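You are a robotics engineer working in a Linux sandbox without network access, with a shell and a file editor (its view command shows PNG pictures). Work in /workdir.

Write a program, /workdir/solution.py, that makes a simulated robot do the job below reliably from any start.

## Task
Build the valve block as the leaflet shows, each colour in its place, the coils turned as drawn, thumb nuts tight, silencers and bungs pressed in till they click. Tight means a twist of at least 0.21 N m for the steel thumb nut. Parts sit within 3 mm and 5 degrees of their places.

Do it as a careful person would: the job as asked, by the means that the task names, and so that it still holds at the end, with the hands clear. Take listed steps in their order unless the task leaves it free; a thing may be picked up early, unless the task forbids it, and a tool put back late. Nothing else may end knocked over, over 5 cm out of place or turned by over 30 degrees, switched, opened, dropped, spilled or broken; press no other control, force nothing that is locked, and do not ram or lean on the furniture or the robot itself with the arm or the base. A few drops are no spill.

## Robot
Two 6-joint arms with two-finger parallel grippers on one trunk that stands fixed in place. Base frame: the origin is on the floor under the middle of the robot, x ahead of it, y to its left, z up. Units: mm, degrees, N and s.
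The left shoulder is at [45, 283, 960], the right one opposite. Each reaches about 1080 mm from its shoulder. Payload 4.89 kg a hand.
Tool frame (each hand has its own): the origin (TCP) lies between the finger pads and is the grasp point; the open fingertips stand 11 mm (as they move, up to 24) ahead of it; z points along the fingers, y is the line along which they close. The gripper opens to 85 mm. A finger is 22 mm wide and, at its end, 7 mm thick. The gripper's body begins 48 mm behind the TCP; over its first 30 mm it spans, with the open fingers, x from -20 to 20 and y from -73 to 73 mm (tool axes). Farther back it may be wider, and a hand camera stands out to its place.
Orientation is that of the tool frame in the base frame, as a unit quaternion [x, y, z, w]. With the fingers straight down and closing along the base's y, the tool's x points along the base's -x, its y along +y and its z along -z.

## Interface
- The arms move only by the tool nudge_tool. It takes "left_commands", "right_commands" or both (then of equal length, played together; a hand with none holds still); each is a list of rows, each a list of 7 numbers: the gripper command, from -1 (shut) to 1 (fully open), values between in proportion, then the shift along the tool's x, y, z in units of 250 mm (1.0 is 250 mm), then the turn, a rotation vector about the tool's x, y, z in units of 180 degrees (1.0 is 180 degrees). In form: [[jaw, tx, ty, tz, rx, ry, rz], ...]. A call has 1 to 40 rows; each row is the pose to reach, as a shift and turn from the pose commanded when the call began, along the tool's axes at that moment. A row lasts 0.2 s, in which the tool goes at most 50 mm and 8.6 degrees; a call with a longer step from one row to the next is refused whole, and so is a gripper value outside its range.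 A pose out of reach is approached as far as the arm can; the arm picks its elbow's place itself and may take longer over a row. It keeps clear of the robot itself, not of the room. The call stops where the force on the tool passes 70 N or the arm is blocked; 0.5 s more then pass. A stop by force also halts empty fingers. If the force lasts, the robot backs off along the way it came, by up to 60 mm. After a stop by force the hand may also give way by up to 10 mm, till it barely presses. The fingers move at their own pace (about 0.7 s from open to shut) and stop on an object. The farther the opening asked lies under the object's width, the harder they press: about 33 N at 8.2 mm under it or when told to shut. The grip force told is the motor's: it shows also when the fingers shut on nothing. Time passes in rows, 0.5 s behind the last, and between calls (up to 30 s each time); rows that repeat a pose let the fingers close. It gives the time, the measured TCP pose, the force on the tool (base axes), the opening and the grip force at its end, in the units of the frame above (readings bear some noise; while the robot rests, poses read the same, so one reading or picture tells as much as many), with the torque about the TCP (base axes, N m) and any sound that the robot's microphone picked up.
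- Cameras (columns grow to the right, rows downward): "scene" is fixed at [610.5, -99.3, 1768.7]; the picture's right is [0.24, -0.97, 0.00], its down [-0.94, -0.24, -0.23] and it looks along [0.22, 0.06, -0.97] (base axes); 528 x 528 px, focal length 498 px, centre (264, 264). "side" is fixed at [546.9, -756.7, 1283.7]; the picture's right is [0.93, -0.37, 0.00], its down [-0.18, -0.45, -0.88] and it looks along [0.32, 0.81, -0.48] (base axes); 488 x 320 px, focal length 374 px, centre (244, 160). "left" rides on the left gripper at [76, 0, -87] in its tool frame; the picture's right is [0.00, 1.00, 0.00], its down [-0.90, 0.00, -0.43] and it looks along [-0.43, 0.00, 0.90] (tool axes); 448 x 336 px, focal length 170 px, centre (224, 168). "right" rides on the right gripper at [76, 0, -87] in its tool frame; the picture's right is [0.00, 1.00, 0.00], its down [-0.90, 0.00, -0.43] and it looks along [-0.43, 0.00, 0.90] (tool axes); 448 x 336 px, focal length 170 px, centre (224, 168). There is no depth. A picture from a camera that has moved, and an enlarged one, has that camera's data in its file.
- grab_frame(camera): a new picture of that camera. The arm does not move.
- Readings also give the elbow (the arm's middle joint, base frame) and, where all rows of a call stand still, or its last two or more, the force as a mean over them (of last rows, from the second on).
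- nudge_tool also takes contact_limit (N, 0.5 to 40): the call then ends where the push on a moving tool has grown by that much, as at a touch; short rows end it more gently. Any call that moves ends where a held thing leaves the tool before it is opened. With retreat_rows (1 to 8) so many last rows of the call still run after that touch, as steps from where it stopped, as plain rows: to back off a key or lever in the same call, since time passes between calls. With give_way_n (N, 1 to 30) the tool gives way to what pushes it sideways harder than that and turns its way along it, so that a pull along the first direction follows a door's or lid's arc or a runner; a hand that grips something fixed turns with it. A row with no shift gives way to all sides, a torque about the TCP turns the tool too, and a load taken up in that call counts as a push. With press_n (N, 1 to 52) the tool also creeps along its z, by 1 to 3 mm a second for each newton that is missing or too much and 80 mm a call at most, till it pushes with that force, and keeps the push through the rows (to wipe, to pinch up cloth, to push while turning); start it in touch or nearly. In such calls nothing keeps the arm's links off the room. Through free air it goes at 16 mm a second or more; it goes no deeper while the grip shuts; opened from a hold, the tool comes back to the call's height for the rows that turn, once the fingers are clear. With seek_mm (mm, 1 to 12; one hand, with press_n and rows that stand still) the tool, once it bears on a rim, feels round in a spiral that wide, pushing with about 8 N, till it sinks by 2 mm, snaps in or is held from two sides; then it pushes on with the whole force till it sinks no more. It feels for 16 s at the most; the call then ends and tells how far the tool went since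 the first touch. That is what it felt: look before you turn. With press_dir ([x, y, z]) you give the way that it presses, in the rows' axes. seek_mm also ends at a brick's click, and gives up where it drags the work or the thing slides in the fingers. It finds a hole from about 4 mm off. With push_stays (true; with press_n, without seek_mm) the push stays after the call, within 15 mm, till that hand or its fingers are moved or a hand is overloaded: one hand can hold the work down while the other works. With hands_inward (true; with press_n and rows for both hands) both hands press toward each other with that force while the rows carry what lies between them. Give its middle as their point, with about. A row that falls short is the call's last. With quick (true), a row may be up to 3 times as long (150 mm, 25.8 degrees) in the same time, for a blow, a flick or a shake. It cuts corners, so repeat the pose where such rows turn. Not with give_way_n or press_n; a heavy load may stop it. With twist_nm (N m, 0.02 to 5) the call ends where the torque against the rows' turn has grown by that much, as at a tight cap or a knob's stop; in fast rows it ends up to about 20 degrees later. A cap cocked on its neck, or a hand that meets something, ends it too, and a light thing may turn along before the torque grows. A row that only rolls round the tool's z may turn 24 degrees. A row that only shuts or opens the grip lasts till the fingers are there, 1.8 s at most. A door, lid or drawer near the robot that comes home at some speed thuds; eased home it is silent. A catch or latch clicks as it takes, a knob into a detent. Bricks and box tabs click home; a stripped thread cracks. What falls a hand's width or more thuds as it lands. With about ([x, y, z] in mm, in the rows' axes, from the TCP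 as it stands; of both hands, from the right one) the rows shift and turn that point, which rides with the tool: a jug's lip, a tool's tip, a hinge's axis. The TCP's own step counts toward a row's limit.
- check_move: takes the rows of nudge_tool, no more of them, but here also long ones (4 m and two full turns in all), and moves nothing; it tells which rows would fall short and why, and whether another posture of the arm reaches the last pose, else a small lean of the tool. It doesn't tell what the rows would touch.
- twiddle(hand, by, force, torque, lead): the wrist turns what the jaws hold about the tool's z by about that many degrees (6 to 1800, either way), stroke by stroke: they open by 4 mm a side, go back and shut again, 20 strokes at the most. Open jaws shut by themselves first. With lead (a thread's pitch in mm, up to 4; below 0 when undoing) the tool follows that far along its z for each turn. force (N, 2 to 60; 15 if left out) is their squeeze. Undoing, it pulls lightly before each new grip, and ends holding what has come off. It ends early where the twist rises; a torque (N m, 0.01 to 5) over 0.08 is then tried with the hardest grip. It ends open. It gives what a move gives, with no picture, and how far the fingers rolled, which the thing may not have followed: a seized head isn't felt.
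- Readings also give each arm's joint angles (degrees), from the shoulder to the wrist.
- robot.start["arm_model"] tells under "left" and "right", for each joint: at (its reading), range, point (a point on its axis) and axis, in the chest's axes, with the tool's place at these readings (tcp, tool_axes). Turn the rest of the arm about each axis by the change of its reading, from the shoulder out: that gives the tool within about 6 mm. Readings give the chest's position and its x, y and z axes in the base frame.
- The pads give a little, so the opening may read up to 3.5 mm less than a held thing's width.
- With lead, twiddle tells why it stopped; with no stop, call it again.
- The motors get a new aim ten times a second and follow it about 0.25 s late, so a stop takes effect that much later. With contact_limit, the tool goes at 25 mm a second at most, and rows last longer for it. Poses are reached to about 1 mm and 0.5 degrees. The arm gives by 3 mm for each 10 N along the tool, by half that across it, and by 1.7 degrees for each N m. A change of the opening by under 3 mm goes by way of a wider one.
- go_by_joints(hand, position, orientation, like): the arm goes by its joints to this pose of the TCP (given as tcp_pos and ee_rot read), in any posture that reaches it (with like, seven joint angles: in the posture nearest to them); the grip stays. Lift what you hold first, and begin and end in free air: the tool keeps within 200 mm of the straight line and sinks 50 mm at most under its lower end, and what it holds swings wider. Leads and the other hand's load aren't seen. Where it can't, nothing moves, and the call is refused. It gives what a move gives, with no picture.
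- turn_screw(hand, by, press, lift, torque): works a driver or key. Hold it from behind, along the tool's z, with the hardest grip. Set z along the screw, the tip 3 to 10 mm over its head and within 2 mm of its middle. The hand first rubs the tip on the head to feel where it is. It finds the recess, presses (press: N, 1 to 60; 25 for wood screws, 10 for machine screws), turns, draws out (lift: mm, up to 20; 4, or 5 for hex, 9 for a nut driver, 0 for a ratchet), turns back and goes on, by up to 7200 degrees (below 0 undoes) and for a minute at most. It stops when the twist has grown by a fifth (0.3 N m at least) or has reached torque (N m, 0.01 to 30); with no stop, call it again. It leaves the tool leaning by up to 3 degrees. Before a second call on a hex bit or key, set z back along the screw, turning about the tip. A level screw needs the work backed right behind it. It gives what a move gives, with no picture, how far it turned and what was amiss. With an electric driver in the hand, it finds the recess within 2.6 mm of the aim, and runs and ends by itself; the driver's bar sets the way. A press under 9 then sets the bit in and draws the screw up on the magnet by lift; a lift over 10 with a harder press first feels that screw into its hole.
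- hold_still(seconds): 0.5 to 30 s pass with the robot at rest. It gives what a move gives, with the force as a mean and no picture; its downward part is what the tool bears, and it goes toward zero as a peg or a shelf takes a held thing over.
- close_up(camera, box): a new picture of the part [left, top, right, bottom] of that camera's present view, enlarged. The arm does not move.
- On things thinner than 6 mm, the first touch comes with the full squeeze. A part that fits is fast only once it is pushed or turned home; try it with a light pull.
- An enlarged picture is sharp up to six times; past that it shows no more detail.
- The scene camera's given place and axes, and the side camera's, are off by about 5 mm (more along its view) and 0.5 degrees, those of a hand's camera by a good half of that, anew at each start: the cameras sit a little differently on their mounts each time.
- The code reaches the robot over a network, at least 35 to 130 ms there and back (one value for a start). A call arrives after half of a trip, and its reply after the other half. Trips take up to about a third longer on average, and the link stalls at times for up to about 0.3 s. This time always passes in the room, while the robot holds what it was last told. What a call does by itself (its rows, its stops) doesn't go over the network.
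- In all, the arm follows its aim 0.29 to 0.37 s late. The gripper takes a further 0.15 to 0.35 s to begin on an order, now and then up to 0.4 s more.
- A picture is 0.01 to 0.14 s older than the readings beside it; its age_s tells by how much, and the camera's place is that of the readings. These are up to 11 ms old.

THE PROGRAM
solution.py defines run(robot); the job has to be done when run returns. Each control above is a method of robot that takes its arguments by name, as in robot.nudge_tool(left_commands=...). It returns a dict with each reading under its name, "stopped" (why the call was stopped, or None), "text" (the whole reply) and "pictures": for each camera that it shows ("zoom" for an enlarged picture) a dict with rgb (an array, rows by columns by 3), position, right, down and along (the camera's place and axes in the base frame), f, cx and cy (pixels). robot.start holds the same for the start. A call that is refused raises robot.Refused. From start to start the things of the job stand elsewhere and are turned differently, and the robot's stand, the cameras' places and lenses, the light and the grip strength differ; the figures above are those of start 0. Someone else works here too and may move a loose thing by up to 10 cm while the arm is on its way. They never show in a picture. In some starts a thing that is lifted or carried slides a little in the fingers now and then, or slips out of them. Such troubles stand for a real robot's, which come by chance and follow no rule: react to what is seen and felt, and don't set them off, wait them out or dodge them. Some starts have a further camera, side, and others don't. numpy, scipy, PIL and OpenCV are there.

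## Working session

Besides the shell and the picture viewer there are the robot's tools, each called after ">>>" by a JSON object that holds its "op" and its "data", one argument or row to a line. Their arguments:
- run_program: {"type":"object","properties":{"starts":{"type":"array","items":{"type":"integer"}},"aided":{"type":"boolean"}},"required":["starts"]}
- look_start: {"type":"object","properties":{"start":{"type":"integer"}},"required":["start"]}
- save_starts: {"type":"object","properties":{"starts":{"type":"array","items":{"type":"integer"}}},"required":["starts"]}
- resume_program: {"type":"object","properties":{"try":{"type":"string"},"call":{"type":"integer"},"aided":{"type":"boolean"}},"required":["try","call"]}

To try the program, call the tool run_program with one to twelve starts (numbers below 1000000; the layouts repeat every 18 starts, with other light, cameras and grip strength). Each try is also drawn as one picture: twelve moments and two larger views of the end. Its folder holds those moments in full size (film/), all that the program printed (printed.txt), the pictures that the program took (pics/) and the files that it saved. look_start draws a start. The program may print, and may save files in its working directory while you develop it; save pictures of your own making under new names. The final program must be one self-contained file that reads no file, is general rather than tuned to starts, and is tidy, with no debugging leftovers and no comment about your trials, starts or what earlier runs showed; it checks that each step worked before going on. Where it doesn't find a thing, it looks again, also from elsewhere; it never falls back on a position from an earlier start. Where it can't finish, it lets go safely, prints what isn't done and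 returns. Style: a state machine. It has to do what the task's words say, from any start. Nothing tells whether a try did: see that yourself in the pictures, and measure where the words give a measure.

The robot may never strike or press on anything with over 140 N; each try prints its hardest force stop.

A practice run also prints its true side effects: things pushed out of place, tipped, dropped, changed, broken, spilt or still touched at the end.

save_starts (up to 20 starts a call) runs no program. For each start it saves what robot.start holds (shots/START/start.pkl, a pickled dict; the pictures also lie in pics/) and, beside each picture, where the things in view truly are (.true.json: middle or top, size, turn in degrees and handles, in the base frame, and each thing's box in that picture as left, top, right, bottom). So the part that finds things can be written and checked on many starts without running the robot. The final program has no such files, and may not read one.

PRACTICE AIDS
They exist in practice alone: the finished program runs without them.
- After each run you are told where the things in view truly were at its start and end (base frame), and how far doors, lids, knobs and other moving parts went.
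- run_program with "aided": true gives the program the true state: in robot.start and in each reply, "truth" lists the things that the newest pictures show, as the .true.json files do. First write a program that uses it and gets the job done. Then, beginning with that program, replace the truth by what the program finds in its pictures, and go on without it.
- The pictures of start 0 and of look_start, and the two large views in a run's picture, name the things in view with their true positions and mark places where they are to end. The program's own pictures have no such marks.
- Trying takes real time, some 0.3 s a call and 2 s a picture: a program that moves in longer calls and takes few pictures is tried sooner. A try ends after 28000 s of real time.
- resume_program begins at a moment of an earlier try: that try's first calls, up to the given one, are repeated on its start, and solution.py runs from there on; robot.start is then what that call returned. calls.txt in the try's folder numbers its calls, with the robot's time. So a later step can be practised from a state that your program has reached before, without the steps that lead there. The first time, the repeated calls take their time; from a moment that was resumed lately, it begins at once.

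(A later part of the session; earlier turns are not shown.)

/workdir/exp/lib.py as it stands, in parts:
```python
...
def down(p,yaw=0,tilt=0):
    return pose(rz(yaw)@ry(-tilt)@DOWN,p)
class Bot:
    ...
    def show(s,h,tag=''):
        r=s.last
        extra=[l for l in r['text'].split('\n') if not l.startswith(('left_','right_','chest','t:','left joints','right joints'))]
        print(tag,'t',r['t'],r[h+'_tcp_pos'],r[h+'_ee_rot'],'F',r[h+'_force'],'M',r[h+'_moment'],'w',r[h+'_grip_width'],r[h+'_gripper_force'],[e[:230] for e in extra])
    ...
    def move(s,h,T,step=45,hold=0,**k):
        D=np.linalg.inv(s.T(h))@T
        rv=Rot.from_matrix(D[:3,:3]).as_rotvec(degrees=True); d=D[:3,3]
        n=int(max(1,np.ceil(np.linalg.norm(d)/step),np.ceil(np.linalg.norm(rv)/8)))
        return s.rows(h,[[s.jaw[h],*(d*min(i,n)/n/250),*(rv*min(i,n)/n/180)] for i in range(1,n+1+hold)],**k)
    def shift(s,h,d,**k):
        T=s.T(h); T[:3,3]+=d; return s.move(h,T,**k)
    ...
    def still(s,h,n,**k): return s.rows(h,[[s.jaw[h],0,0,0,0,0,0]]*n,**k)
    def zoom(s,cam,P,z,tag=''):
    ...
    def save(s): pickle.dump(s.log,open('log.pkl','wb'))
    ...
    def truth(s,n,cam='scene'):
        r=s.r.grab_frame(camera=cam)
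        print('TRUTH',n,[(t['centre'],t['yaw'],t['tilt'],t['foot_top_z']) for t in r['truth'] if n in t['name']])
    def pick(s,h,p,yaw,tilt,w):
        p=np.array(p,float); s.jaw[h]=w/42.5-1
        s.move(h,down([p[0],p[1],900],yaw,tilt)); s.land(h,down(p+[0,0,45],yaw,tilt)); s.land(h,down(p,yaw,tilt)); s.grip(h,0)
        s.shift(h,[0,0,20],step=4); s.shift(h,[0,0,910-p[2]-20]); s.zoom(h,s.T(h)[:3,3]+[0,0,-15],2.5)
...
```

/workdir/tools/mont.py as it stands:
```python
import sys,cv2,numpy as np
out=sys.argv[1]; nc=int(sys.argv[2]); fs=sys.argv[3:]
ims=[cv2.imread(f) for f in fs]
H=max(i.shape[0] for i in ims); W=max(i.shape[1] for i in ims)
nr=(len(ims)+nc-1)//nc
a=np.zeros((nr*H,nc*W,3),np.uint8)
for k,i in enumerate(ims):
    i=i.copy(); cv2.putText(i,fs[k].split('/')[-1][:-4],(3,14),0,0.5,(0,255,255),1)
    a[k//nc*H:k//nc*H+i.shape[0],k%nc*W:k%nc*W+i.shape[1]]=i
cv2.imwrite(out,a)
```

View /tmp/a.png

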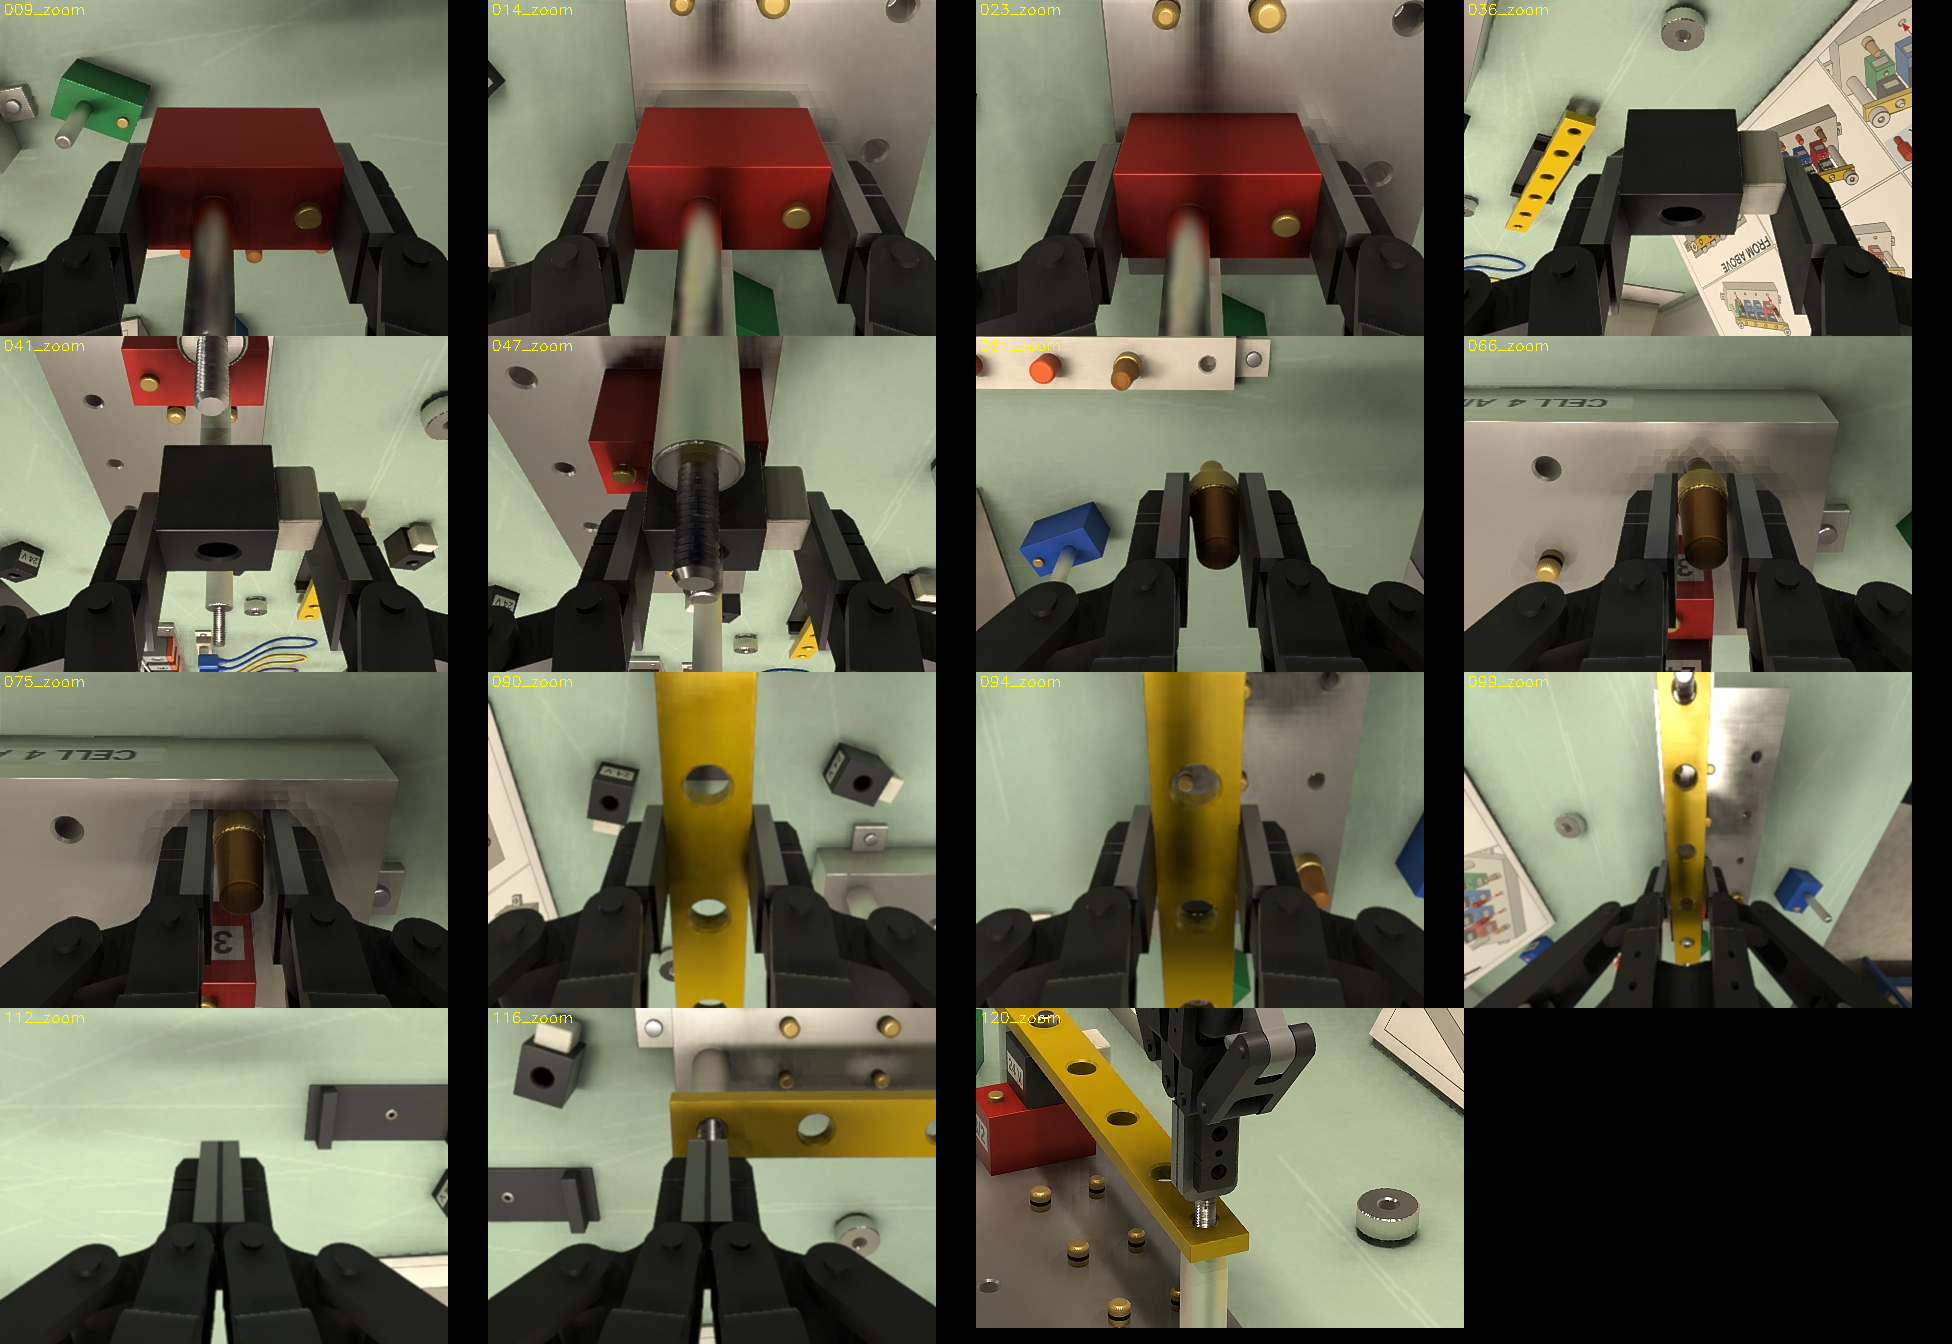

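```bash
cd /workdir; cat > exp/e3.py <<'E'
def run(robot):
    b=Bot(robot); h='right'
    b.shift(h,[0,0,40])
    b.pick(h,[799,-343,767],0,0,44)
    C=[None]
    def err(tag):
        D=b.T(h); print('E',tag,b.last['t'],(D[:3,3]-C[0][:3,3]).round(1),Rot.from_matrix(D[:3,:3]@C[0][:3,:3].T).as_rotvec(degrees=True).round(2))
    def gj(T):
        t=time.time(); b.last=robot.go_by_joints(hand=h,position=list(T[:3,3]),orientation=list(Rot.from_matrix(T[:3,:3]).as_quat())); C[0]=T; err('joints %.1f'%(time.time()-t))
    def path(Ts,tag):
        rows=[]
        for T in Ts:
            D=np.linalg.inv(C[0])@T; rows.append([b.jaw[h],*(D[:3,3]/250),*(Rot.from_matrix(D[:3,:3]).as_rotvec(degrees=True)/180)])
        b.last=robot.nudge_tool(right_commands=[[float(x) for x in r] for r in rows]); C[0]=Ts[-1]; err(tag)
    def sh(d):
        T=C[0].copy(); T[:3,3]+=d; return T
    for k,(p,yaw) in enumerate((([800,-250,930],40),([840,-106,940],0))):
        gj(down(p,yaw)); path([C[0]]*2,'still')
        for st in (1,2,3,5):
            path([sh([0,0,-st*i]) for i in (1,2)],'down%d'%st)
        path([sh([-20*i,10*i,10*i]) for i in (1,2,3)],'fast'); path([C[0]]*2,'still')
        path([sh([0,0,-1*i]) for i in (1,2,3)],'down1')
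        path([sh([20*i,-10*i,0]) for i in (1,2,3)]+[sh([60,-30,-i]) for i in (2,3,4)],'fast+slow')
    p=np.array([840,-106,880])-C[0][:3,3]
    path([sh(p*.5),sh(p+[0,0,4]),sh(p+[0,0,2]),sh(p+[0,0,1]),sh(p)],'over')
    b.zoom(h,b.T(h)[:3,3]+[0,0,-20],4); b.zoom('side',[840,-106,850],6)
    b.shift(h,[0,0,-20],step=2,contact_limit=3);b.truth('nut',h)
    b.still(h,4,press_n=4);b.truth('nut',h)
    b.zoom('side',[840,-106,850],6)
    for by in (180,720,1800,1800):
        t=time.time()
        b.last=robot.twiddle(hand=h,by=by,torque=0.3,lead=1.25); b.show(h,'tw %.0f'%(time.time()-t)); print(b.last['text'].split('\n')[-3:],[k for k in b.last if not k.startswith(('left','right'))]); b.truth('nut',h)
        b.zoom('side',[840,-106,850],6)
    b.save()
E
cat exp/lib.py exp/e3.py > solution.py
```

```text
(no output)
```

>>> {"op": "resume_program", "data": {
  "try": "runs/007_start0",
  "call": 96,
  "aided": true
}}

```text
start 0: the program ran to its end; ended at 361 s after 49 calls; force stops 0; side effects: none; picture: runs/008_start0/film.png
truly, at the start (base frame, mm): red air valve middle [803.0, 288.0, 774.0], turned 169.0 degrees; solenoid coil middle [1007.0, -173.0, 753.0], turned -15.0 degrees; blue air valve middle [695.0, 83.0, 774.0], turned 166.0 degrees; solenoid coil middle [843.0, -190.0, 753.0], turned 70.0 degrees; blue air valve middle [1084.0, 219.0, 774.0], turned 22.0 degrees; solenoid coil middle [945.0, 63.0, 753.0], turned -61.0 degrees; green air valve middle [831.0, 198.0, 774.0], turned 146.0 degrees; solenoid coil middle [647.0, -210.0, 753.0], turned 122.0 degrees; yellow clamp bar middle [943.0, -240.0, 758.0], turned -90.0 degrees; steel thumb nut middle [881.0, -354.0, 747.0], turned -39.0 degrees; steel thumb nut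 middle [973.0, -9.0, 747.0], turned 99.0 degrees; bronze silencer middle [953.0, 319.0, 764.0], turned -90.0 degrees; bronze silencer middle [953.0, 273.0, 764.0], turned -90.0 degrees; orange port bung middle [953.0, 227.0, 758.0], turned -90.0 degrees; orange port bung middle [953.0, 181.0, 758.0], turned -90.0 degrees
truly, at the end (base frame, mm): red air valve middle [833.0, 69.0, 804.0], turned -90.0 degrees; solenoid coil middle [1007.0, -173.0, 753.0], turned -15.0 degrees; blue air valve middle [695.0, 83.0, 774.0], turned 166.0 degrees; solenoid coil middle [843.0, -190.0, 753.0], turned 70.0 degrees; blue air valve middle [1084.0, 219.0, 774.0], turned 22.0 degrees; solenoid coil middle [847.0, 69.0, 813.0], turned -90.0 degrees; green air valve middle [831.0, 198.0, 774.0], turned 146.0 degrees; solenoid coil middle [647.0, -210.0, 753.0], turned 122.0 degrees; yellow clamp bar middle [840.0, 1.0, 830.0], turned -90.0 degrees; steel thumb nut middle [840.0, -106.0, 842.0], turned -59.0 degrees; steel thumb nut middle [973.0, -9.0, 747.0], turned 99.0 degrees; bronze silencer middle [780.0, 78.0, 779.0], turned -90.0 degrees; bronze silencer middle [953.0, 273.0, 764.0], turned -90.0 degrees; orange port bung middle [953.0, 227.0, 758.0], turned -90.0 degrees; orange port bung middle [953.0, 181.0, 758.0], turned -90.0 degrees; valve block leaflet middle [1160.0, -46.0, 873.0], turned -86.0 degrees
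he row's line, as far along as the tool got"]
TRUTH nut [([840.0, -106.0, 849.0], -30.0, 0, [842.0, 857.0]), ([973.0, -9.0, 747.0], 99.0, 0, [740.0, 755.0])]
  [4 rows 2.2s] t 181.0 [839.9, -106.4, 869.4] [-0.001, 1.0, 0.002, -0.002] F [-0.8, -1.0, 4.4] M [0.0, 0.05, 0.03] w 27.7 32.8 []
TRUTH nut [([840.0, -106.0, 849.0], -30.0, 0, [842.0, 857.0]), ([973.0, -9.0, 747.0], 99.0, 0, [740.0, 755.0])]
  zoom 3 side  0.9s
tw 24 t 200.1 [839.9, -106.4, 868.9] [-0.004, 1.0, 0.003, 0.0] F [0.1, 0.1, -0.4] M [-0.03, -0.01, 0.0] w 41.9 0.1 ['fingers rolled: 180.0', 'strokes: 3']
['chest axes: [[1.0, 0.0, 0.0], [0.0, 1.0, 0.0], [0.0, 0.0, 1.0]]', 'fingers rolled: 180.0', 'strokes: 3'] ['stopped', 'text', 't', 'chest position', 'chest axes', 'fingers rolled', 'strokes', 'truth', 'pictures']
TRUTH nut [([840.0, -106.0, 849.0], 150.0, 0, [841.0, 856.0]), ([973.0, -9.0, 747.0], 99.0, 0, [740.0, 755.0])]
  zoom 4 side  1.2s
tw 64 t 253.9 [840.1, -106.5, 866.8] [-0.012, 1.0, 0.009, -0.001] F [0.6, 0.0, 0.5] M [0.02, 0.01, 0.0] w 41.9 0.0 ['fingers rolled: 720.0', 'strokes: 6']
['chest axes: [[1.0, 0.0, 0.0], [0.0, 1.0, 0.0], [0.0, 0.0, 1.0]]', 'fingers rolled: 720.0', 'strokes: 6'] ['stopped', 'text', 't', 'chest position', 'chest axes', 'fingers rolled', 'strokes', 'truth', 'pictures']
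TRUTH nut [([840.0, -106.0, 846.0], 151.0, 0, [839.0, 854.0]), ([973.0, -9.0, 747.0], 99.0, 0, [740.0, 755.0])]
  zoom 5 side  1.0s
tw 113 t 323.8 [839.9, -105.7, 863.5] [0.935, 0.353, 0.009, -0.002] F [0.1, -1.4, 0.4] M [-0.02, 0.0, -0.02] w 41.9 0.0 ['fingers rolled: 1040.0', 'strokes: 7']
['chest axes: [[1.0, 0.0, 0.0], [0.0, 1.0, 0.0], [0.0, 0.0, 1.0]]', 'fingers rolled: 1040.0', 'strokes: 7'] ['stopped', 'text', 't', 'chest position', 'chest axes', 'fingers rolled', 'strokes', 'truth', 'pictures']
TRUTH nut [([840.0, -106.0, 842.0], -170.0, 0, [835.0, 850.0]), ([973.0, -9.0, 747.0], 99.0, 0, [740.0, 755.0])]
  zoom 6 side  0.9s
tw 74 t 361.2 [839.7, -106.2, 863.3] [-0.125, 0.992, 0.008, 0.007] F [-0.4, 1.3, 0.0] M [-0.01, -0.02, -0.01] w 42.5 0.1 ['fingers rolled: 250.0', 'strokes: 4', 'stopped: the twist at the wrist rose to the torque asked for']
['fingers rolled: 250.0', 'strokes: 4', 'stopped: the twist at the wrist rose to the torque asked for'] ['stopped', 'text', 't', 'chest position', 'chest axes', 'fingers rolled', 'strokes', 'truth', 'pictures']
TRUTH nut [([840.0, -106.0, 842.0], -59.0, 0, [834.0, 849.0]), ([973.0, -9.0, 747.0], 99.0, 0, [740.0, 755.0])]
  zoom 7 side  0.7s
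```

```bash
cd /workdir; R=$(ls -d runs/* | tail -1); echo $R; grep -v '^  zoom' $R/printed.txt | sed 's/ the force on the tool changed.*//'| cut -c1-600; python3 tools/mont.py /tmp/a.png 4 $(ls $R/pics/*zoom*.png | tail -8); tail -3 $R/calls.txt
```

```text
runs/008_start0
  [1 rows 1.2s] t 137.2 [839.3, -106.8, 912.7] [0.001, 1.0, -0.001, -0.002] F [0.4, -0.4, -0.1] M [-0.02, -0.03, -0.02] w 0.0 23.0 []
  [6 rows 2.0s] t 139.2 [802.1, -341.0, 897.2] [-0.002, 1.0, 0.003, -0.001] F [0.2, 0.5, 0.1] M [0.03, 0.0, 0.0] w 44.0 0.2 []
  [5 rows 1.7s] t 141.0 [798.0, -345.4, 812.9] [-0.002, 1.0, -0.002, 0.003] F [0.3, 0.7, -0.1] M [0.01, 0.02, -0.01] w 44.0 0.1 []
  [4 rows 1.7s] t 142.6 [798.9, -341.5, 767.9] [0.003, 1.0, 0.0, -0.003] F [0.4, 0.0, 0.2] M [-0.03, 0.0, -0.05] w 44.0 0.1 []
  [1 rows 2.1s] t 144.2 [799.0, -341.9, 767.9] [0.003, 1.0, 0.002, -0.003] F [0.7, -0.5, 1.3] M [0.02, -0.03, -0.03] w 27.7 32.5 []
  [5 rows 3.3s] t 145.9 [797.8, -342.3, 788.0] [0.003, 1.0, 0.002, -0.004] F [0.1, 0.7, 0.2] M [0.02, 0.03, 0.02] w 27.7 32.6 []
  [3 rows 2.2s] t 147.4 [798.2, -344.1, 908.9] [0.003, 1.0, 0.002, -0.003] F [0.9, -0.1, 1.0] M [0.01, 0.01, 0.02] w 27.7 32.9 []
E joints 2.7 149.1 [ 0.1 -0.4  0.4] [ 0.    0.   -0.12]
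E still 150.3 [0.  0.3 0.2] [ 0.    0.   -0.12]
E down1 151.5 [-0.1  0.3 -0.8] [ 0.    0.   -0.12]
E down2 152.7 [-0.1  0.2 -0.7] [ 0.    0.   -0.12]
E down3 153.8 [-0.1  0.4 -0.5] [ 0.    0.   -0.12]
E down5 155.0 [ 0.1  0.1 -0.2] [ 0.    0.   -0.12]
E fast 156.4 [ 1.2 -0.5 -0.5] [ 0.    0.   -0.12]
E still 157.6 [ 1.2 -0.5 -0.4] [ 0.    0.   -0.12]
E down1 159.0 [ 0.4 -0.8 -0.5] [ 0.    0.   -0.12]
E fast+slow 160.9 [0.3 0.6 0.2] [ 0.    0.   -0.12]
E joints 3.5 162.9 [ 0.1  0.1 -0.2] [0.23 0.11 0.  ]
E still 164.1 [ 0.2 -0.3  0. ] [0.11 0.23 0.11]
E down1 165.4 [ 0.2 -0.2  0.3] [0.11 0.23 0.11]
E down2 166.6 [ 0.  -0.2  0. ] [0.11 0.23 0.11]
E down3 167.7 [ 0.1  0.  -0.4] [0.11 0.11 0.11]
E down5 168.9 [ 0.  -0.1 -0.3] [0.11 0.23 0.11]
E fast 170.3 [-1.1 -0.5  0.7] [0.11 0.11 0.11]
E still 171.5 [-1.1 -0.5  0.5] [0.11 0.23 0.11]
E down1 172.9 [ 0.  -0.3  0.2] [0.11 0.23 0.11]
E fast+slow 174.8 [0.  0.5 0.4] [0.11 0.11 0.11]
E over 176.9 [ 0.6 -0.1  0.2] [0.11 0.23 0.11]
  [11 rows 3.4s] t 179.3 [839.9, -106.4, 869.4] [-0.001, 1.0, 0.002, -0.002] F [0.2, -1.0, 0.0] M [0.0, 0.01, -0.01] w 27.7 32.9 ["stopped in row 8 (right hand):
TRUTH nut [([840.0, -106.0, 849.0], -30.0, 0, [842.0, 857.0]), ([973.0, -9.0, 747.0], 99.0, 0, [740.0, 755.0])]
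  [4 rows 2.2s] t 181.0 [839.9, -106.4, 869.4] [-0.001, 1.0, 0.002, -0.002] F [-0.8, -1.0, 4.4] M [0.0, 0.05, 0.03] w 27.7 32.8 []
TRUTH nut [([840.0, -106.0, 849.0], -30.0, 0, [842.0, 857.0]), ([973.0, -9.0, 747.0], 99.0, 0, [740.0, 755.0])]
tw 24 t 200.1 [839.9, -106.4, 868.9] [-0.004, 1.0, 0.003, 0.0] F [0.1, 0.1, -0.4] M [-0.03, -0.01, 0.0] w 41.9 0.1 ['fingers rolled: 180.0', 'strokes: 3']
['chest axes: [[1.0, 0.0, 0.0], [0.0, 1.0, 0.0], [0.0, 0.0, 1.0]]', 'fingers rolled: 180.0', 'strokes: 3'] ['stopped', 'text', 't', 'chest position', 'chest axes', 'fingers rolled', 'strokes', 'truth', 'pictures']
TRUTH nut [([840.0, -106.0, 849.0], 150.0, 0, [841.0, 856.0]), ([973.0, -9.0, 747.0], 99.0, 0, [740.0, 755.0])]
tw 64 t 253.9 [840.1, -106.5, 866.8] [-0.012, 1.0, 0.009, -0.001] F [0.6, 0.0, 0.5] M [0.02, 0.01, 0.0] w 41.9 0.0 ['fingers rolled: 720.0', 'strokes: 6']
['chest axes: [[1.0, 0.0, 0.0], [0.0, 1.0, 0.0], [0.0, 0.0, 1.0]]', 'fingers rolled: 720.0', 'strokes: 6'] ['stopped', 'text', 't', 'chest position', 'chest axes', 'fingers rolled', 'strokes', 'truth', 'pictures']
TRUTH nut [([840.0, -106.0, 846.0], 151.0, 0, [839.0, 854.0]), ([973.0, -9.0, 747.0], 99.0, 0, [740.0, 755.0])]
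tw 113 t 323.8 [839.9, -105.7, 863.5] [0.935, 0.353, 0.009, -0.002] F [0.1, -1.4, 0.4] M [-0.02, 0.0, -0.02] w 41.9 0.0 ['fingers rolled: 1040.0', 'strokes: 7']
['chest axes: [[1.0, 0.0, 0.0], [0.0, 1.0, 0.0], [0.0, 0.0, 1.0]]', 'fingers rolled: 1040.0', 'strokes: 7'] ['stopped', 'text', 't', 'chest position', 'chest axes', 'fingers rolled', 'strokes', 'truth', 'pictures']
TRUTH nut [([840.0, -106.0, 842.0], -170.0, 0, [835.0, 850.0]), ([973.0, -9.0, 747.0], 99.0, 0, [740.0, 755.0])]
tw 74 t 361.2 [839.7, -106.2, 863.3] [-0.125, 0.992, 0.008, 0.007] F [-0.4, 1.3, 0.0] M [-0.01, -0.02, -0.01] w 42.5 0.1 ['fingers rolled: 250.0', 'strokes: 4', 'stopped: the twist at the wrist rose to the torque asked for']
['fingers rolled: 250.0', 'strokes: 4', 'stopped: the twist at the wrist rose to the torque asked for'] ['stopped', 'text', 't', 'chest position', 'chest axes', 'fingers rolled', 'strokes', 'truth', 'pictures']
TRUTH nut [([840.0, -106.0, 842.0], -59.0, 0, [834.0, 849.0]), ([973.0, -9.0, 747.0], 99.0, 0, [740.0, 755.0])]
143 361.2 s twiddle
144 361.3 s grab_frame
145 361.4 s close_up
```

View /tmp/a.png

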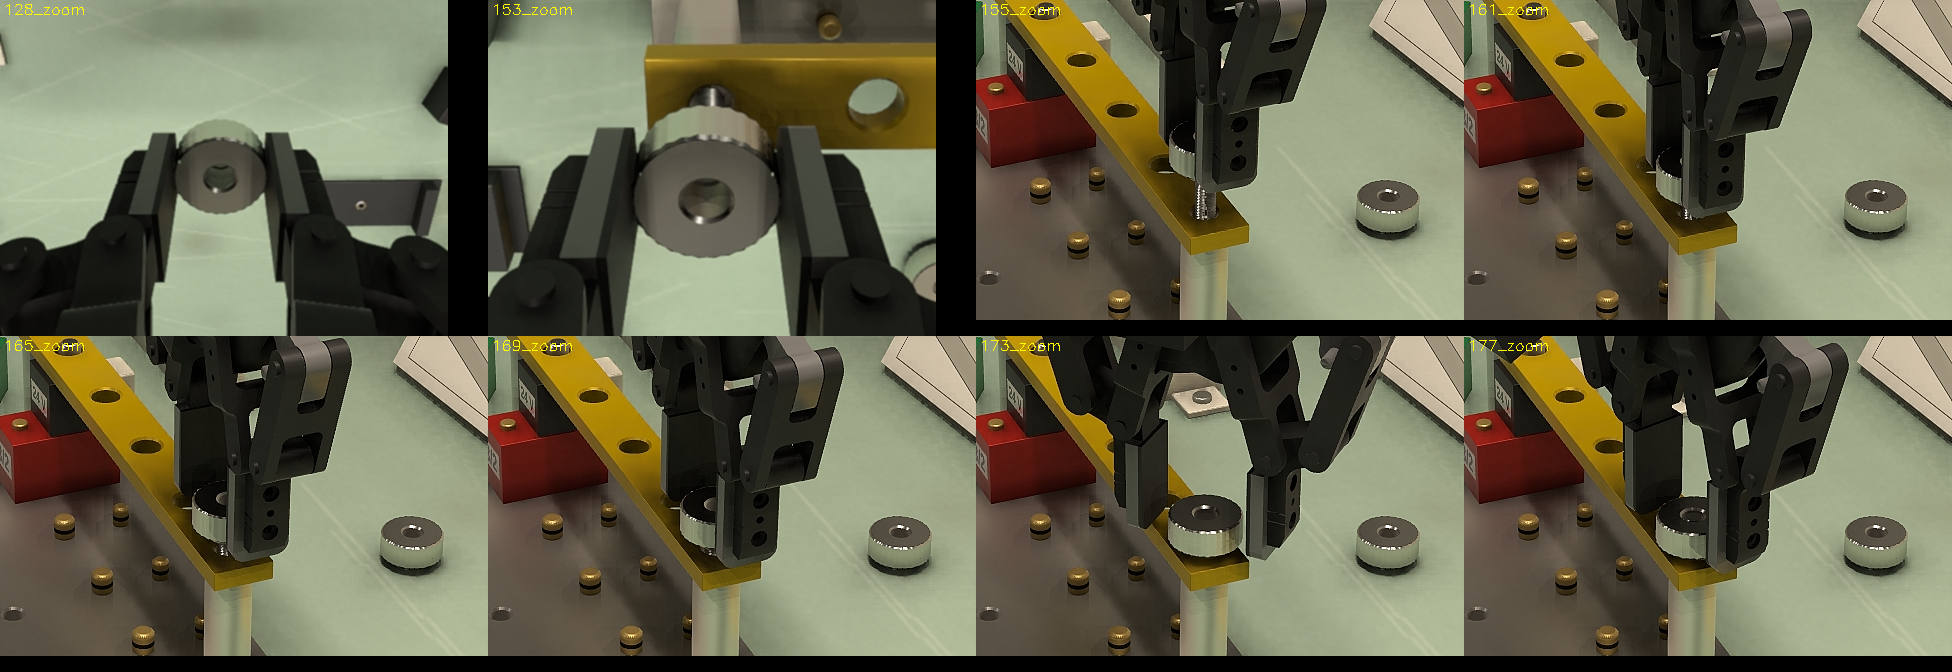

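```bash
cd /workdir; cat > exp/e4.py <<'E'
def run(robot):
    b=Bot(robot)
    print('wall',time.time()%10000)
    b.move('left',down([330,330,1060])); b.move('right',down([330,-330,1060]))
    for box in [(0,0,528,528)]+[(x,y,x+210,y+210) for y in (0,159,318) for x in (0,159,318)]:
        r=robot.close_up(camera='scene',box=list(box)) if box[2]-box[0]<500 else robot.grab_frame(camera='scene')
        p=dict(list(r['pictures'].values())[0]); p['truth']=r['truth']; p['box']=box; b.log.append(p)
    b.save()
    print('wall',time.time()%10000)
E
cat exp/lib.py exp/e4.py | sed 's/^        s.show(h,.*//' > solution.py
```

```text
(no output)
```

>>> {"op": "run_program", "data": {
  "starts": [19,21,24,25,28,35],
  "aided": true
}}

```text
start 19: the program ran to its end; ended at 5 s after 12 calls; force stops 0; side effects: none; picture: runs/009_start19/film.png
truly, at the start (base frame, mm): red air valve middle [684.0, 83.0, 774.0], turned -153.0 degrees; solenoid coil middle [1001.0, -177.0, 753.0], turned -63.0 degrees; blue air valve middle [936.0, -14.0, 774.0], turned -97.0 degrees; solenoid coil middle [709.0, -89.0, 753.0], turned 129.0 degrees; blue air valve middle [822.0, 245.0, 774.0], turned 115.0 degrees; solenoid coil middle [1024.0, -345.0, 753.0], turned -38.0 degrees; green air valve middle [839.0, 170.0, 774.0], turned -117.0 degrees; solenoid coil middle [709.0, -288.0, 753.0], turned 60.0 degrees; yellow clamp bar middle [943.0, -290.0, 758.0], turned -90.0 degrees; steel thumb nut middle [829.0, -366.0, 747.0], turned 179.0 degrees; steel thumb nut middle [772.0, -428.0, 747.0], turned 91.0 degrees; bronze silencer middle [953.0, 269.0, 764.0], turned -90.0 degrees; bronze silencer middle [953.0, 223.0, 764.0], turned -90.0 degrees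; orange port bung middle [953.0, 177.0, 758.0], turned -90.0 degrees; orange port bung middle [953.0, 131.0, 758.0], turned -90.0 degrees
truly, at the end (base frame, mm): red air valve middle [684.0, 83.0, 774.0], turned -153.0 degrees; solenoid coil middle [1001.0, -177.0, 753.0], turned -63.0 degrees; blue air valve middle [936.0, -14.0, 774.0], turned -97.0 degrees; solenoid coil middle [709.0, -89.0, 753.0], turned 129.0 degrees; blue air valve middle [822.0, 245.0, 774.0], turned 115.0 degrees; solenoid coil middle [1024.0, -345.0, 753.0], turned -38.0 degrees; green air valve middle [839.0, 170.0, 774.0], turned -117.0 degrees; solenoid coil middle [709.0, -288.0, 753.0], turned 60.0 degrees; yellow clamp bar middle [943.0, -290.0, 758.0], turned -90.0 degrees; steel thumb nut middle [829.0, -366.0, 747.0], turned 179.0 degrees; steel thumb nut middle [772.0, -428.0, 747.0], turned 91.0 degrees; bronze silencer middle [953.0, 269.0, 764.0], turned -90.0 degrees; bronze silencer middle [953.0, 223.0, 764.0], turned -90.0 degrees; orange port bung middle [953.0, 177.0, 758.0], turned -90.0 degrees; orange port bung middle [953.0, 131.0, 758.0], turned -90.0 degrees
wall 8121.473029613495
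wall 8132.7460198402405

start 21: the program ran to its end; ended at 5 s after 12 calls; force stops 0; side effects: none; picture: runs/009_start21/film.png
truly, at the start (base frame, mm): red air valve middle [684.0, 34.0, 774.0], turned 8.0 degrees; solenoid coil middle [971.0, -46.0, 753.0], turned -135.0 degrees; blue air valve middle [655.0, 232.0, 774.0], turned -136.0 degrees; solenoid coil middle [687.0, -35.0, 753.0], turned 176.0 degrees; blue air valve middle [881.0, 32.0, 774.0], turned -174.0 degrees; solenoid coil middle [760.0, -289.0, 753.0], turned -123.0 degrees; green air valve middle [699.0, -97.0, 774.0], turned 111.0 degrees; solenoid coil middle [893.0, -89.0, 753.0], turned -33.0 degrees; yellow clamp bar middle [943.0, -290.0, 758.0], turned -90.0 degrees; steel thumb nut middle [701.0, -160.0, 747.0], turned 170.0 degrees; steel thumb nut middle [823.0, -418.0, 747.0], turned -73.0 degrees; bronze silencer middle [953.0, 269.0, 764.0], turned -90.0 degrees; bronze silencer middle [953.0, 223.0, 764.0], turned -90.0 degrees; orange port bung middle [953.0, 177.0, 758.0], turned -90.0 degrees; orange port bung middle [953.0, 131.0, 758.0], turned -90.0 degrees
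truly, at the end (base frame, mm): red air valve middle [684.0, 34.0, 774.0], turned 8.0 degrees; solenoid coil middle [971.0, -46.0, 753.0], turned -135.0 degrees; blue air valve middle [655.0, 232.0, 774.0], turned -136.0 degrees; solenoid coil middle [687.0, -35.0, 753.0], turned 176.0 degrees; blue air valve middle [881.0, 32.0, 774.0], turned -174.0 degrees; solenoid coil middle [760.0, -289.0, 753.0], turned -123.0 degrees; green air valve middle [699.0, -97.0, 774.0], turned 111.0 degrees; solenoid coil middle [893.0, -89.0, 753.0], turned -33.0 degrees; yellow clamp bar middle [943.0, -290.0, 758.0], turned -90.0 degrees; steel thumb nut middle [701.0, -160.0, 747.0], turned 170.0 degrees; steel thumb nut middle [823.0, -418.0, 747.0], turned -73.0 degrees; bronze silencer middle [953.0, 269.0, 764.0], turned -90.0 degrees; bronze silencer middle [953.0, 223.0, 764.0], turned -90.0 degrees; orange port bung middle [953.0, 177.0, 758.0], turned -90.0 degrees; orange port bung middle [953.0, 131.0, 758.0], turned -90.0 degrees
wall 8121.414799928665
wall 8132.50227355957

start 24: the program ran to its end; ended at 4 s after 12 calls; force stops 0; side effects: none; picture: runs/009_start24/film.png
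truly, at the start (base frame, mm): red air valve middle [806.0, 386.0, 774.0], turned -1.0 degrees; solenoid coil middle [796.0, -209.0, 753.0], turned 7.0 degrees; blue air valve middle [686.0, 87.0, 774.0], turned 125.0 degrees; solenoid coil middle [682.0, -199.0, 753.0], turned 2.0 degrees; blue air valve middle [921.0, -18.0, 774.0], turned 61.0 degrees; solenoid coil middle [829.0, -275.0, 753.0], turned 37.0 degrees; green air valve middle [713.0, -135.0, 774.0], turned 172.0 degrees; solenoid coil middle [898.0, -305.0, 753.0], turned -14.0 degrees; yellow clamp bar middle [943.0, -240.0, 758.0], turned -90.0 degrees; steel thumb nut middle [964.0, -426.0, 747.0], turned 50.0 degrees; steel thumb nut middle [1022.0, -221.0, 747.0], turned -42.0 degrees; bronze silencer middle [953.0, 319.0, 764.0], turned -90.0 degrees; bronze silencer middle [953.0, 273.0, 764.0], turned -90.0 degrees; orange port bung middle [953.0, 227.0, 758.0], turned -90.0 degrees; orange port bung middle [953.0, 181.0, 758.0], turned -90.0 degrees
truly, at the end (base frame, mm): red air valve middle [806.0, 386.0, 774.0], turned -1.0 degrees; solenoid coil middle [796.0, -209.0, 753.0], turned 7.0 degrees; blue air valve middle [686.0, 87.0, 774.0], turned 125.0 degrees; solenoid coil middle [682.0, -199.0, 753.0], turned 2.0 degrees; blue air valve middle [921.0, -18.0, 774.0], turned 61.0 degrees; solenoid coil middle [829.0, -275.0, 753.0], turned 37.0 degrees; green air valve middle [713.0, -135.0, 774.0], turned 172.0 degrees; solenoid coil middle [898.0, -305.0, 753.0], turned -14.0 degrees; yellow clamp bar middle [943.0, -240.0, 758.0], turned -90.0 degrees; steel thumb nut middle [964.0, -426.0, 747.0], turned 50.0 degrees; steel thumb nut middle [1022.0, -221.0, 747.0], turned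 -42.0 degrees; bronze silencer middle [953.0, 319.0, 764.0], turned -90.0 degrees; bronze silencer middle [953.0, 273.0, 764.0], turned -90.0 degrees; orange port bung middle [953.0, 227.0, 758.0], turned -90.0 degrees; orange port bung middle [953.0, 181.0, 758.0], turned -90.0 degrees
wall 8121.722887992859
wall 8135.277686595917

start 25: the program ran to its end; ended at 5 s after 12 calls; force stops 0; side effects: none; picture: runs/009_start25/film.png
truly, at the start (base frame, mm): red air valve middle [669.0, 342.0, 774.0], turned 178.0 degrees; solenoid coil middle [1042.0, 71.0, 753.0], turned -12.0 degrees; blue air valve middle [794.0, 7.0, 774.0], turned 143.0 degrees; solenoid coil middle [747.0, 359.0, 753.0], turned -162.0 degrees; blue air valve middle [814.0, 296.0, 774.0], turned -163.0 degrees; solenoid coil middle [751.0, 283.0, 753.0], turned -90.0 degrees; green air valve middle [691.0, 84.0, 774.0], turned -91.0 degrees; solenoid coil middle [893.0, 348.0, 753.0], turned 127.0 degrees; yellow clamp bar middle [990.0, 293.0, 758.0], turned 0.0 degrees; steel thumb nut middle [1067.0, 353.0, 747.0], turned -43.0 degrees; steel thumb nut middle [881.0, 71.0, 747.0], turned 2.0 degrees; bronze silencer middle [431.0, 303.0, 764.0], turned 0.0 degrees; bronze silencer middle [477.0, 303.0, 764.0], turned 0.0 degrees; orange port bung middle [523.0, 303.0, 758.0], turned 0.0 degrees; orange port bung middle [569.0, 303.0, 758.0], turned 0.0 degrees
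truly, at the end (base frame, mm): red air valve middle [669.0, 342.0, 774.0], turned 178.0 degrees; solenoid coil middle [1042.0, 71.0, 753.0], turned -12.0 degrees; blue air valve middle [794.0, 7.0, 774.0], turned 143.0 degrees; solenoid coil middle [747.0, 359.0, 753.0], turned -162.0 degrees; blue air valve middle [814.0, 296.0, 774.0], turned -163.0 degrees; solenoid coil middle [751.0, 283.0, 753.0], turned -90.0 degrees; green air valve middle [691.0, 84.0, 774.0], turned -91.0 degrees; solenoid coil middle [893.0, 348.0, 753.0], turned 127.0 degrees; yellow clamp bar middle [990.0, 293.0, 758.0], turned 0.0 degrees; steel thumb nut middle [1067.0, 353.0, 747.0], turned -43.0 degrees; steel thumb nut middle [881.0, 71.0, 747.0], turned 2.0 degrees; bronze silencer middle [431.0, 303.0, 764.0], turned 0.0 degrees; bronze silencer middle [477.0, 303.0, 764.0], turned 0.0 degrees; orange port bung middle [523.0, 303.0, 758.0], turned 0.0 degrees; orange port bung middle [569.0, 303.0, 758.0], turned 0.0 degrees
wall 8149.940025806427
wall 8159.521465778351

start 28: the program ran to its end; ended at 5 s after 12 calls; force stops 0; side effects: none; picture: runs/009_start28/film.png
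truly, at the start (base frame, mm): red air valve middle [551.0, 155.0, 774.0], turned 122.0 degrees; solenoid coil middle [904.0, -485.0, 753.0], turned -124.0 degrees; blue air valve middle [626.0, -90.0, 774.0], turned 74.0 degrees; solenoid coil middle [755.0, -402.0, 753.0], turned -90.0 degrees; blue air valve middle [561.0, -12.0, 774.0], turned -93.0 degrees; solenoid coil middle [1046.0, -392.0, 753.0], turned -104.0 degrees; green air valve middle [856.0, -76.0, 774.0], turned 22.0 degrees; solenoid coil middle [736.0, -289.0, 753.0], turned 37.0 degrees; yellow clamp bar middle [1049.0, -281.0, 758.0], turned -45.0 degrees; steel thumb nut middle [946.0, -106.0, 747.0], turned -54.0 degrees; steel thumb nut middle [956.0, -541.0, 747.0], turned -65.0 degrees; bronze silencer middle [660.0, 122.0, 764.0], turned -45.0 degrees; bronze silencer middle [693.0, 89.0, 764.0], turned -45.0 degrees; orange port bung middle [725.0, 57.0, 758.0], turned -45.0 degrees; orange port bung middle [758.0, 24.0, 758.0], turned -45.0 degrees
truly, at the end (base frame, mm): red air valve middle [551.0, 155.0, 774.0], turned 122.0 degrees; solenoid coil middle [904.0, -485.0, 753.0], turned -124.0 degrees; blue air valve middle [626.0, -90.0, 774.0], turned 74.0 degrees; solenoid coil middle [755.0, -402.0, 753.0], turned -90.0 degrees; blue air valve middle [561.0, -12.0, 774.0], turned -93.0 degrees; solenoid coil middle [1046.0, -392.0, 753.0], turned -104.0 degrees; green air valve middle [856.0, -76.0, 774.0], turned 22.0 degrees; solenoid coil middle [736.0, -289.0, 753.0], turned 37.0 degrees; yellow clamp bar middle [1049.0, -281.0, 758.0], turned -45.0 degrees; steel thumb nut middle [946.0, -106.0, 747.0], turned -54.0 degrees; steel thumb nut middle [956.0, -541.0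, 747.0], turned -65.0 degrees; bronze silencer middle [660.0, 122.0, 764.0], turned -45.0 degrees; bronze silencer middle [693.0, 89.0, 764.0], turned -45.0 degrees; orange port bung middle [725.0, 57.0, 758.0], turned -45.0 degrees; orange port bung middle [758.0, 24.0, 758.0], turned -45.0 degrees
wall 8119.627864360809
wall 8131.376720190048

start 35: the program ran to its end; ended at 5 s after 12 calls; force stops 0; side effects: none; picture: runs/009_start35/film.png
truly, at the start (base frame, mm): red air valve middle [403.0, -28.0, 774.0], turned 50.0 degrees; solenoid coil middle [763.0, -436.0, 753.0], turned 144.0 degrees; blue air valve middle [769.0, -126.0, 774.0], turned -14.0 degrees; solenoid coil middle [841.0, -547.0, 753.0], turned 139.0 degrees; blue air valve middle [600.0, -334.0, 774.0], turned -157.0 degrees; solenoid coil middle [1083.0, -510.0, 753.0], turned -29.0 degrees; green air valve middle [757.0, 75.0, 774.0], turned 22.0 degrees; solenoid coil middle [940.0, -443.0, 753.0], turned 143.0 degrees; yellow clamp bar middle [978.0, -351.0, 758.0], turned -45.0 degrees; steel thumb nut middle [906.0, -184.0, 747.0], turned -32.0 degrees; steel thumb nut middle [889.0, -413.0, 747.0], turned -66.0 degrees; bronze silencer middle [590.0, 51.0, 764.0], turned -45.0 degrees; bronze silencer middle [622.0, 18.0, 764.0], turned -45.0 degrees; orange port bung middle [655.0, -14.0, 758.0], turned -45.0 degrees; orange port bung middle [687.0, -47.0, 758.0], turned -45.0 degrees
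truly, at the end (base frame, mm): red air valve middle [403.0, -28.0, 774.0], turned 50.0 degrees; solenoid coil middle [763.0, -436.0, 753.0], turned 144.0 degrees; blue air valve middle [769.0, -126.0, 774.0], turned -14.0 degrees; solenoid coil middle [841.0, -547.0, 753.0], turned 139.0 degrees; blue air valve middle [600.0, -334.0, 774.0], turned -157.0 degrees; solenoid coil middle [1083.0, -510.0, 753.0], turned -29.0 degrees; green air valve middle [757.0, 75.0, 774.0], turned 22.0 degrees; solenoid coil middle [940.0, -443.0, 753.0], turned 143.0 degrees; yellow clamp bar middle [978.0, -351.0, 758.0], turned -45.0 degrees; steel thumb nut middle [906.0, -184.0, 747.0], turned -32.0 degrees; steel thumb nut middle [889.0, -413.0, 747.0], turned -66.0 degrees; bronze silencer middle [590.0, 51.0, 764.0], turned -45.0 degrees; bronze silencer middle [622.0, 18.0, 764.0], turned -45.0 degrees; orange port bung middle [655.0, -14.0, 758.0], turned -45.0 degrees; orange port bung middle [687.0, -47.0, 758.0], turned -45.0 degrees
wall 8149.824930667877
wall 8159.78631567955
```

```bash
cd /workdir; python3 tools/mont.py /tmp/a.png 3 $(for R in $(ls -d runs/* | tail -6); do ls $R/pics/*scene*.png | tail -1; done)
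```

```text
(no output)
```

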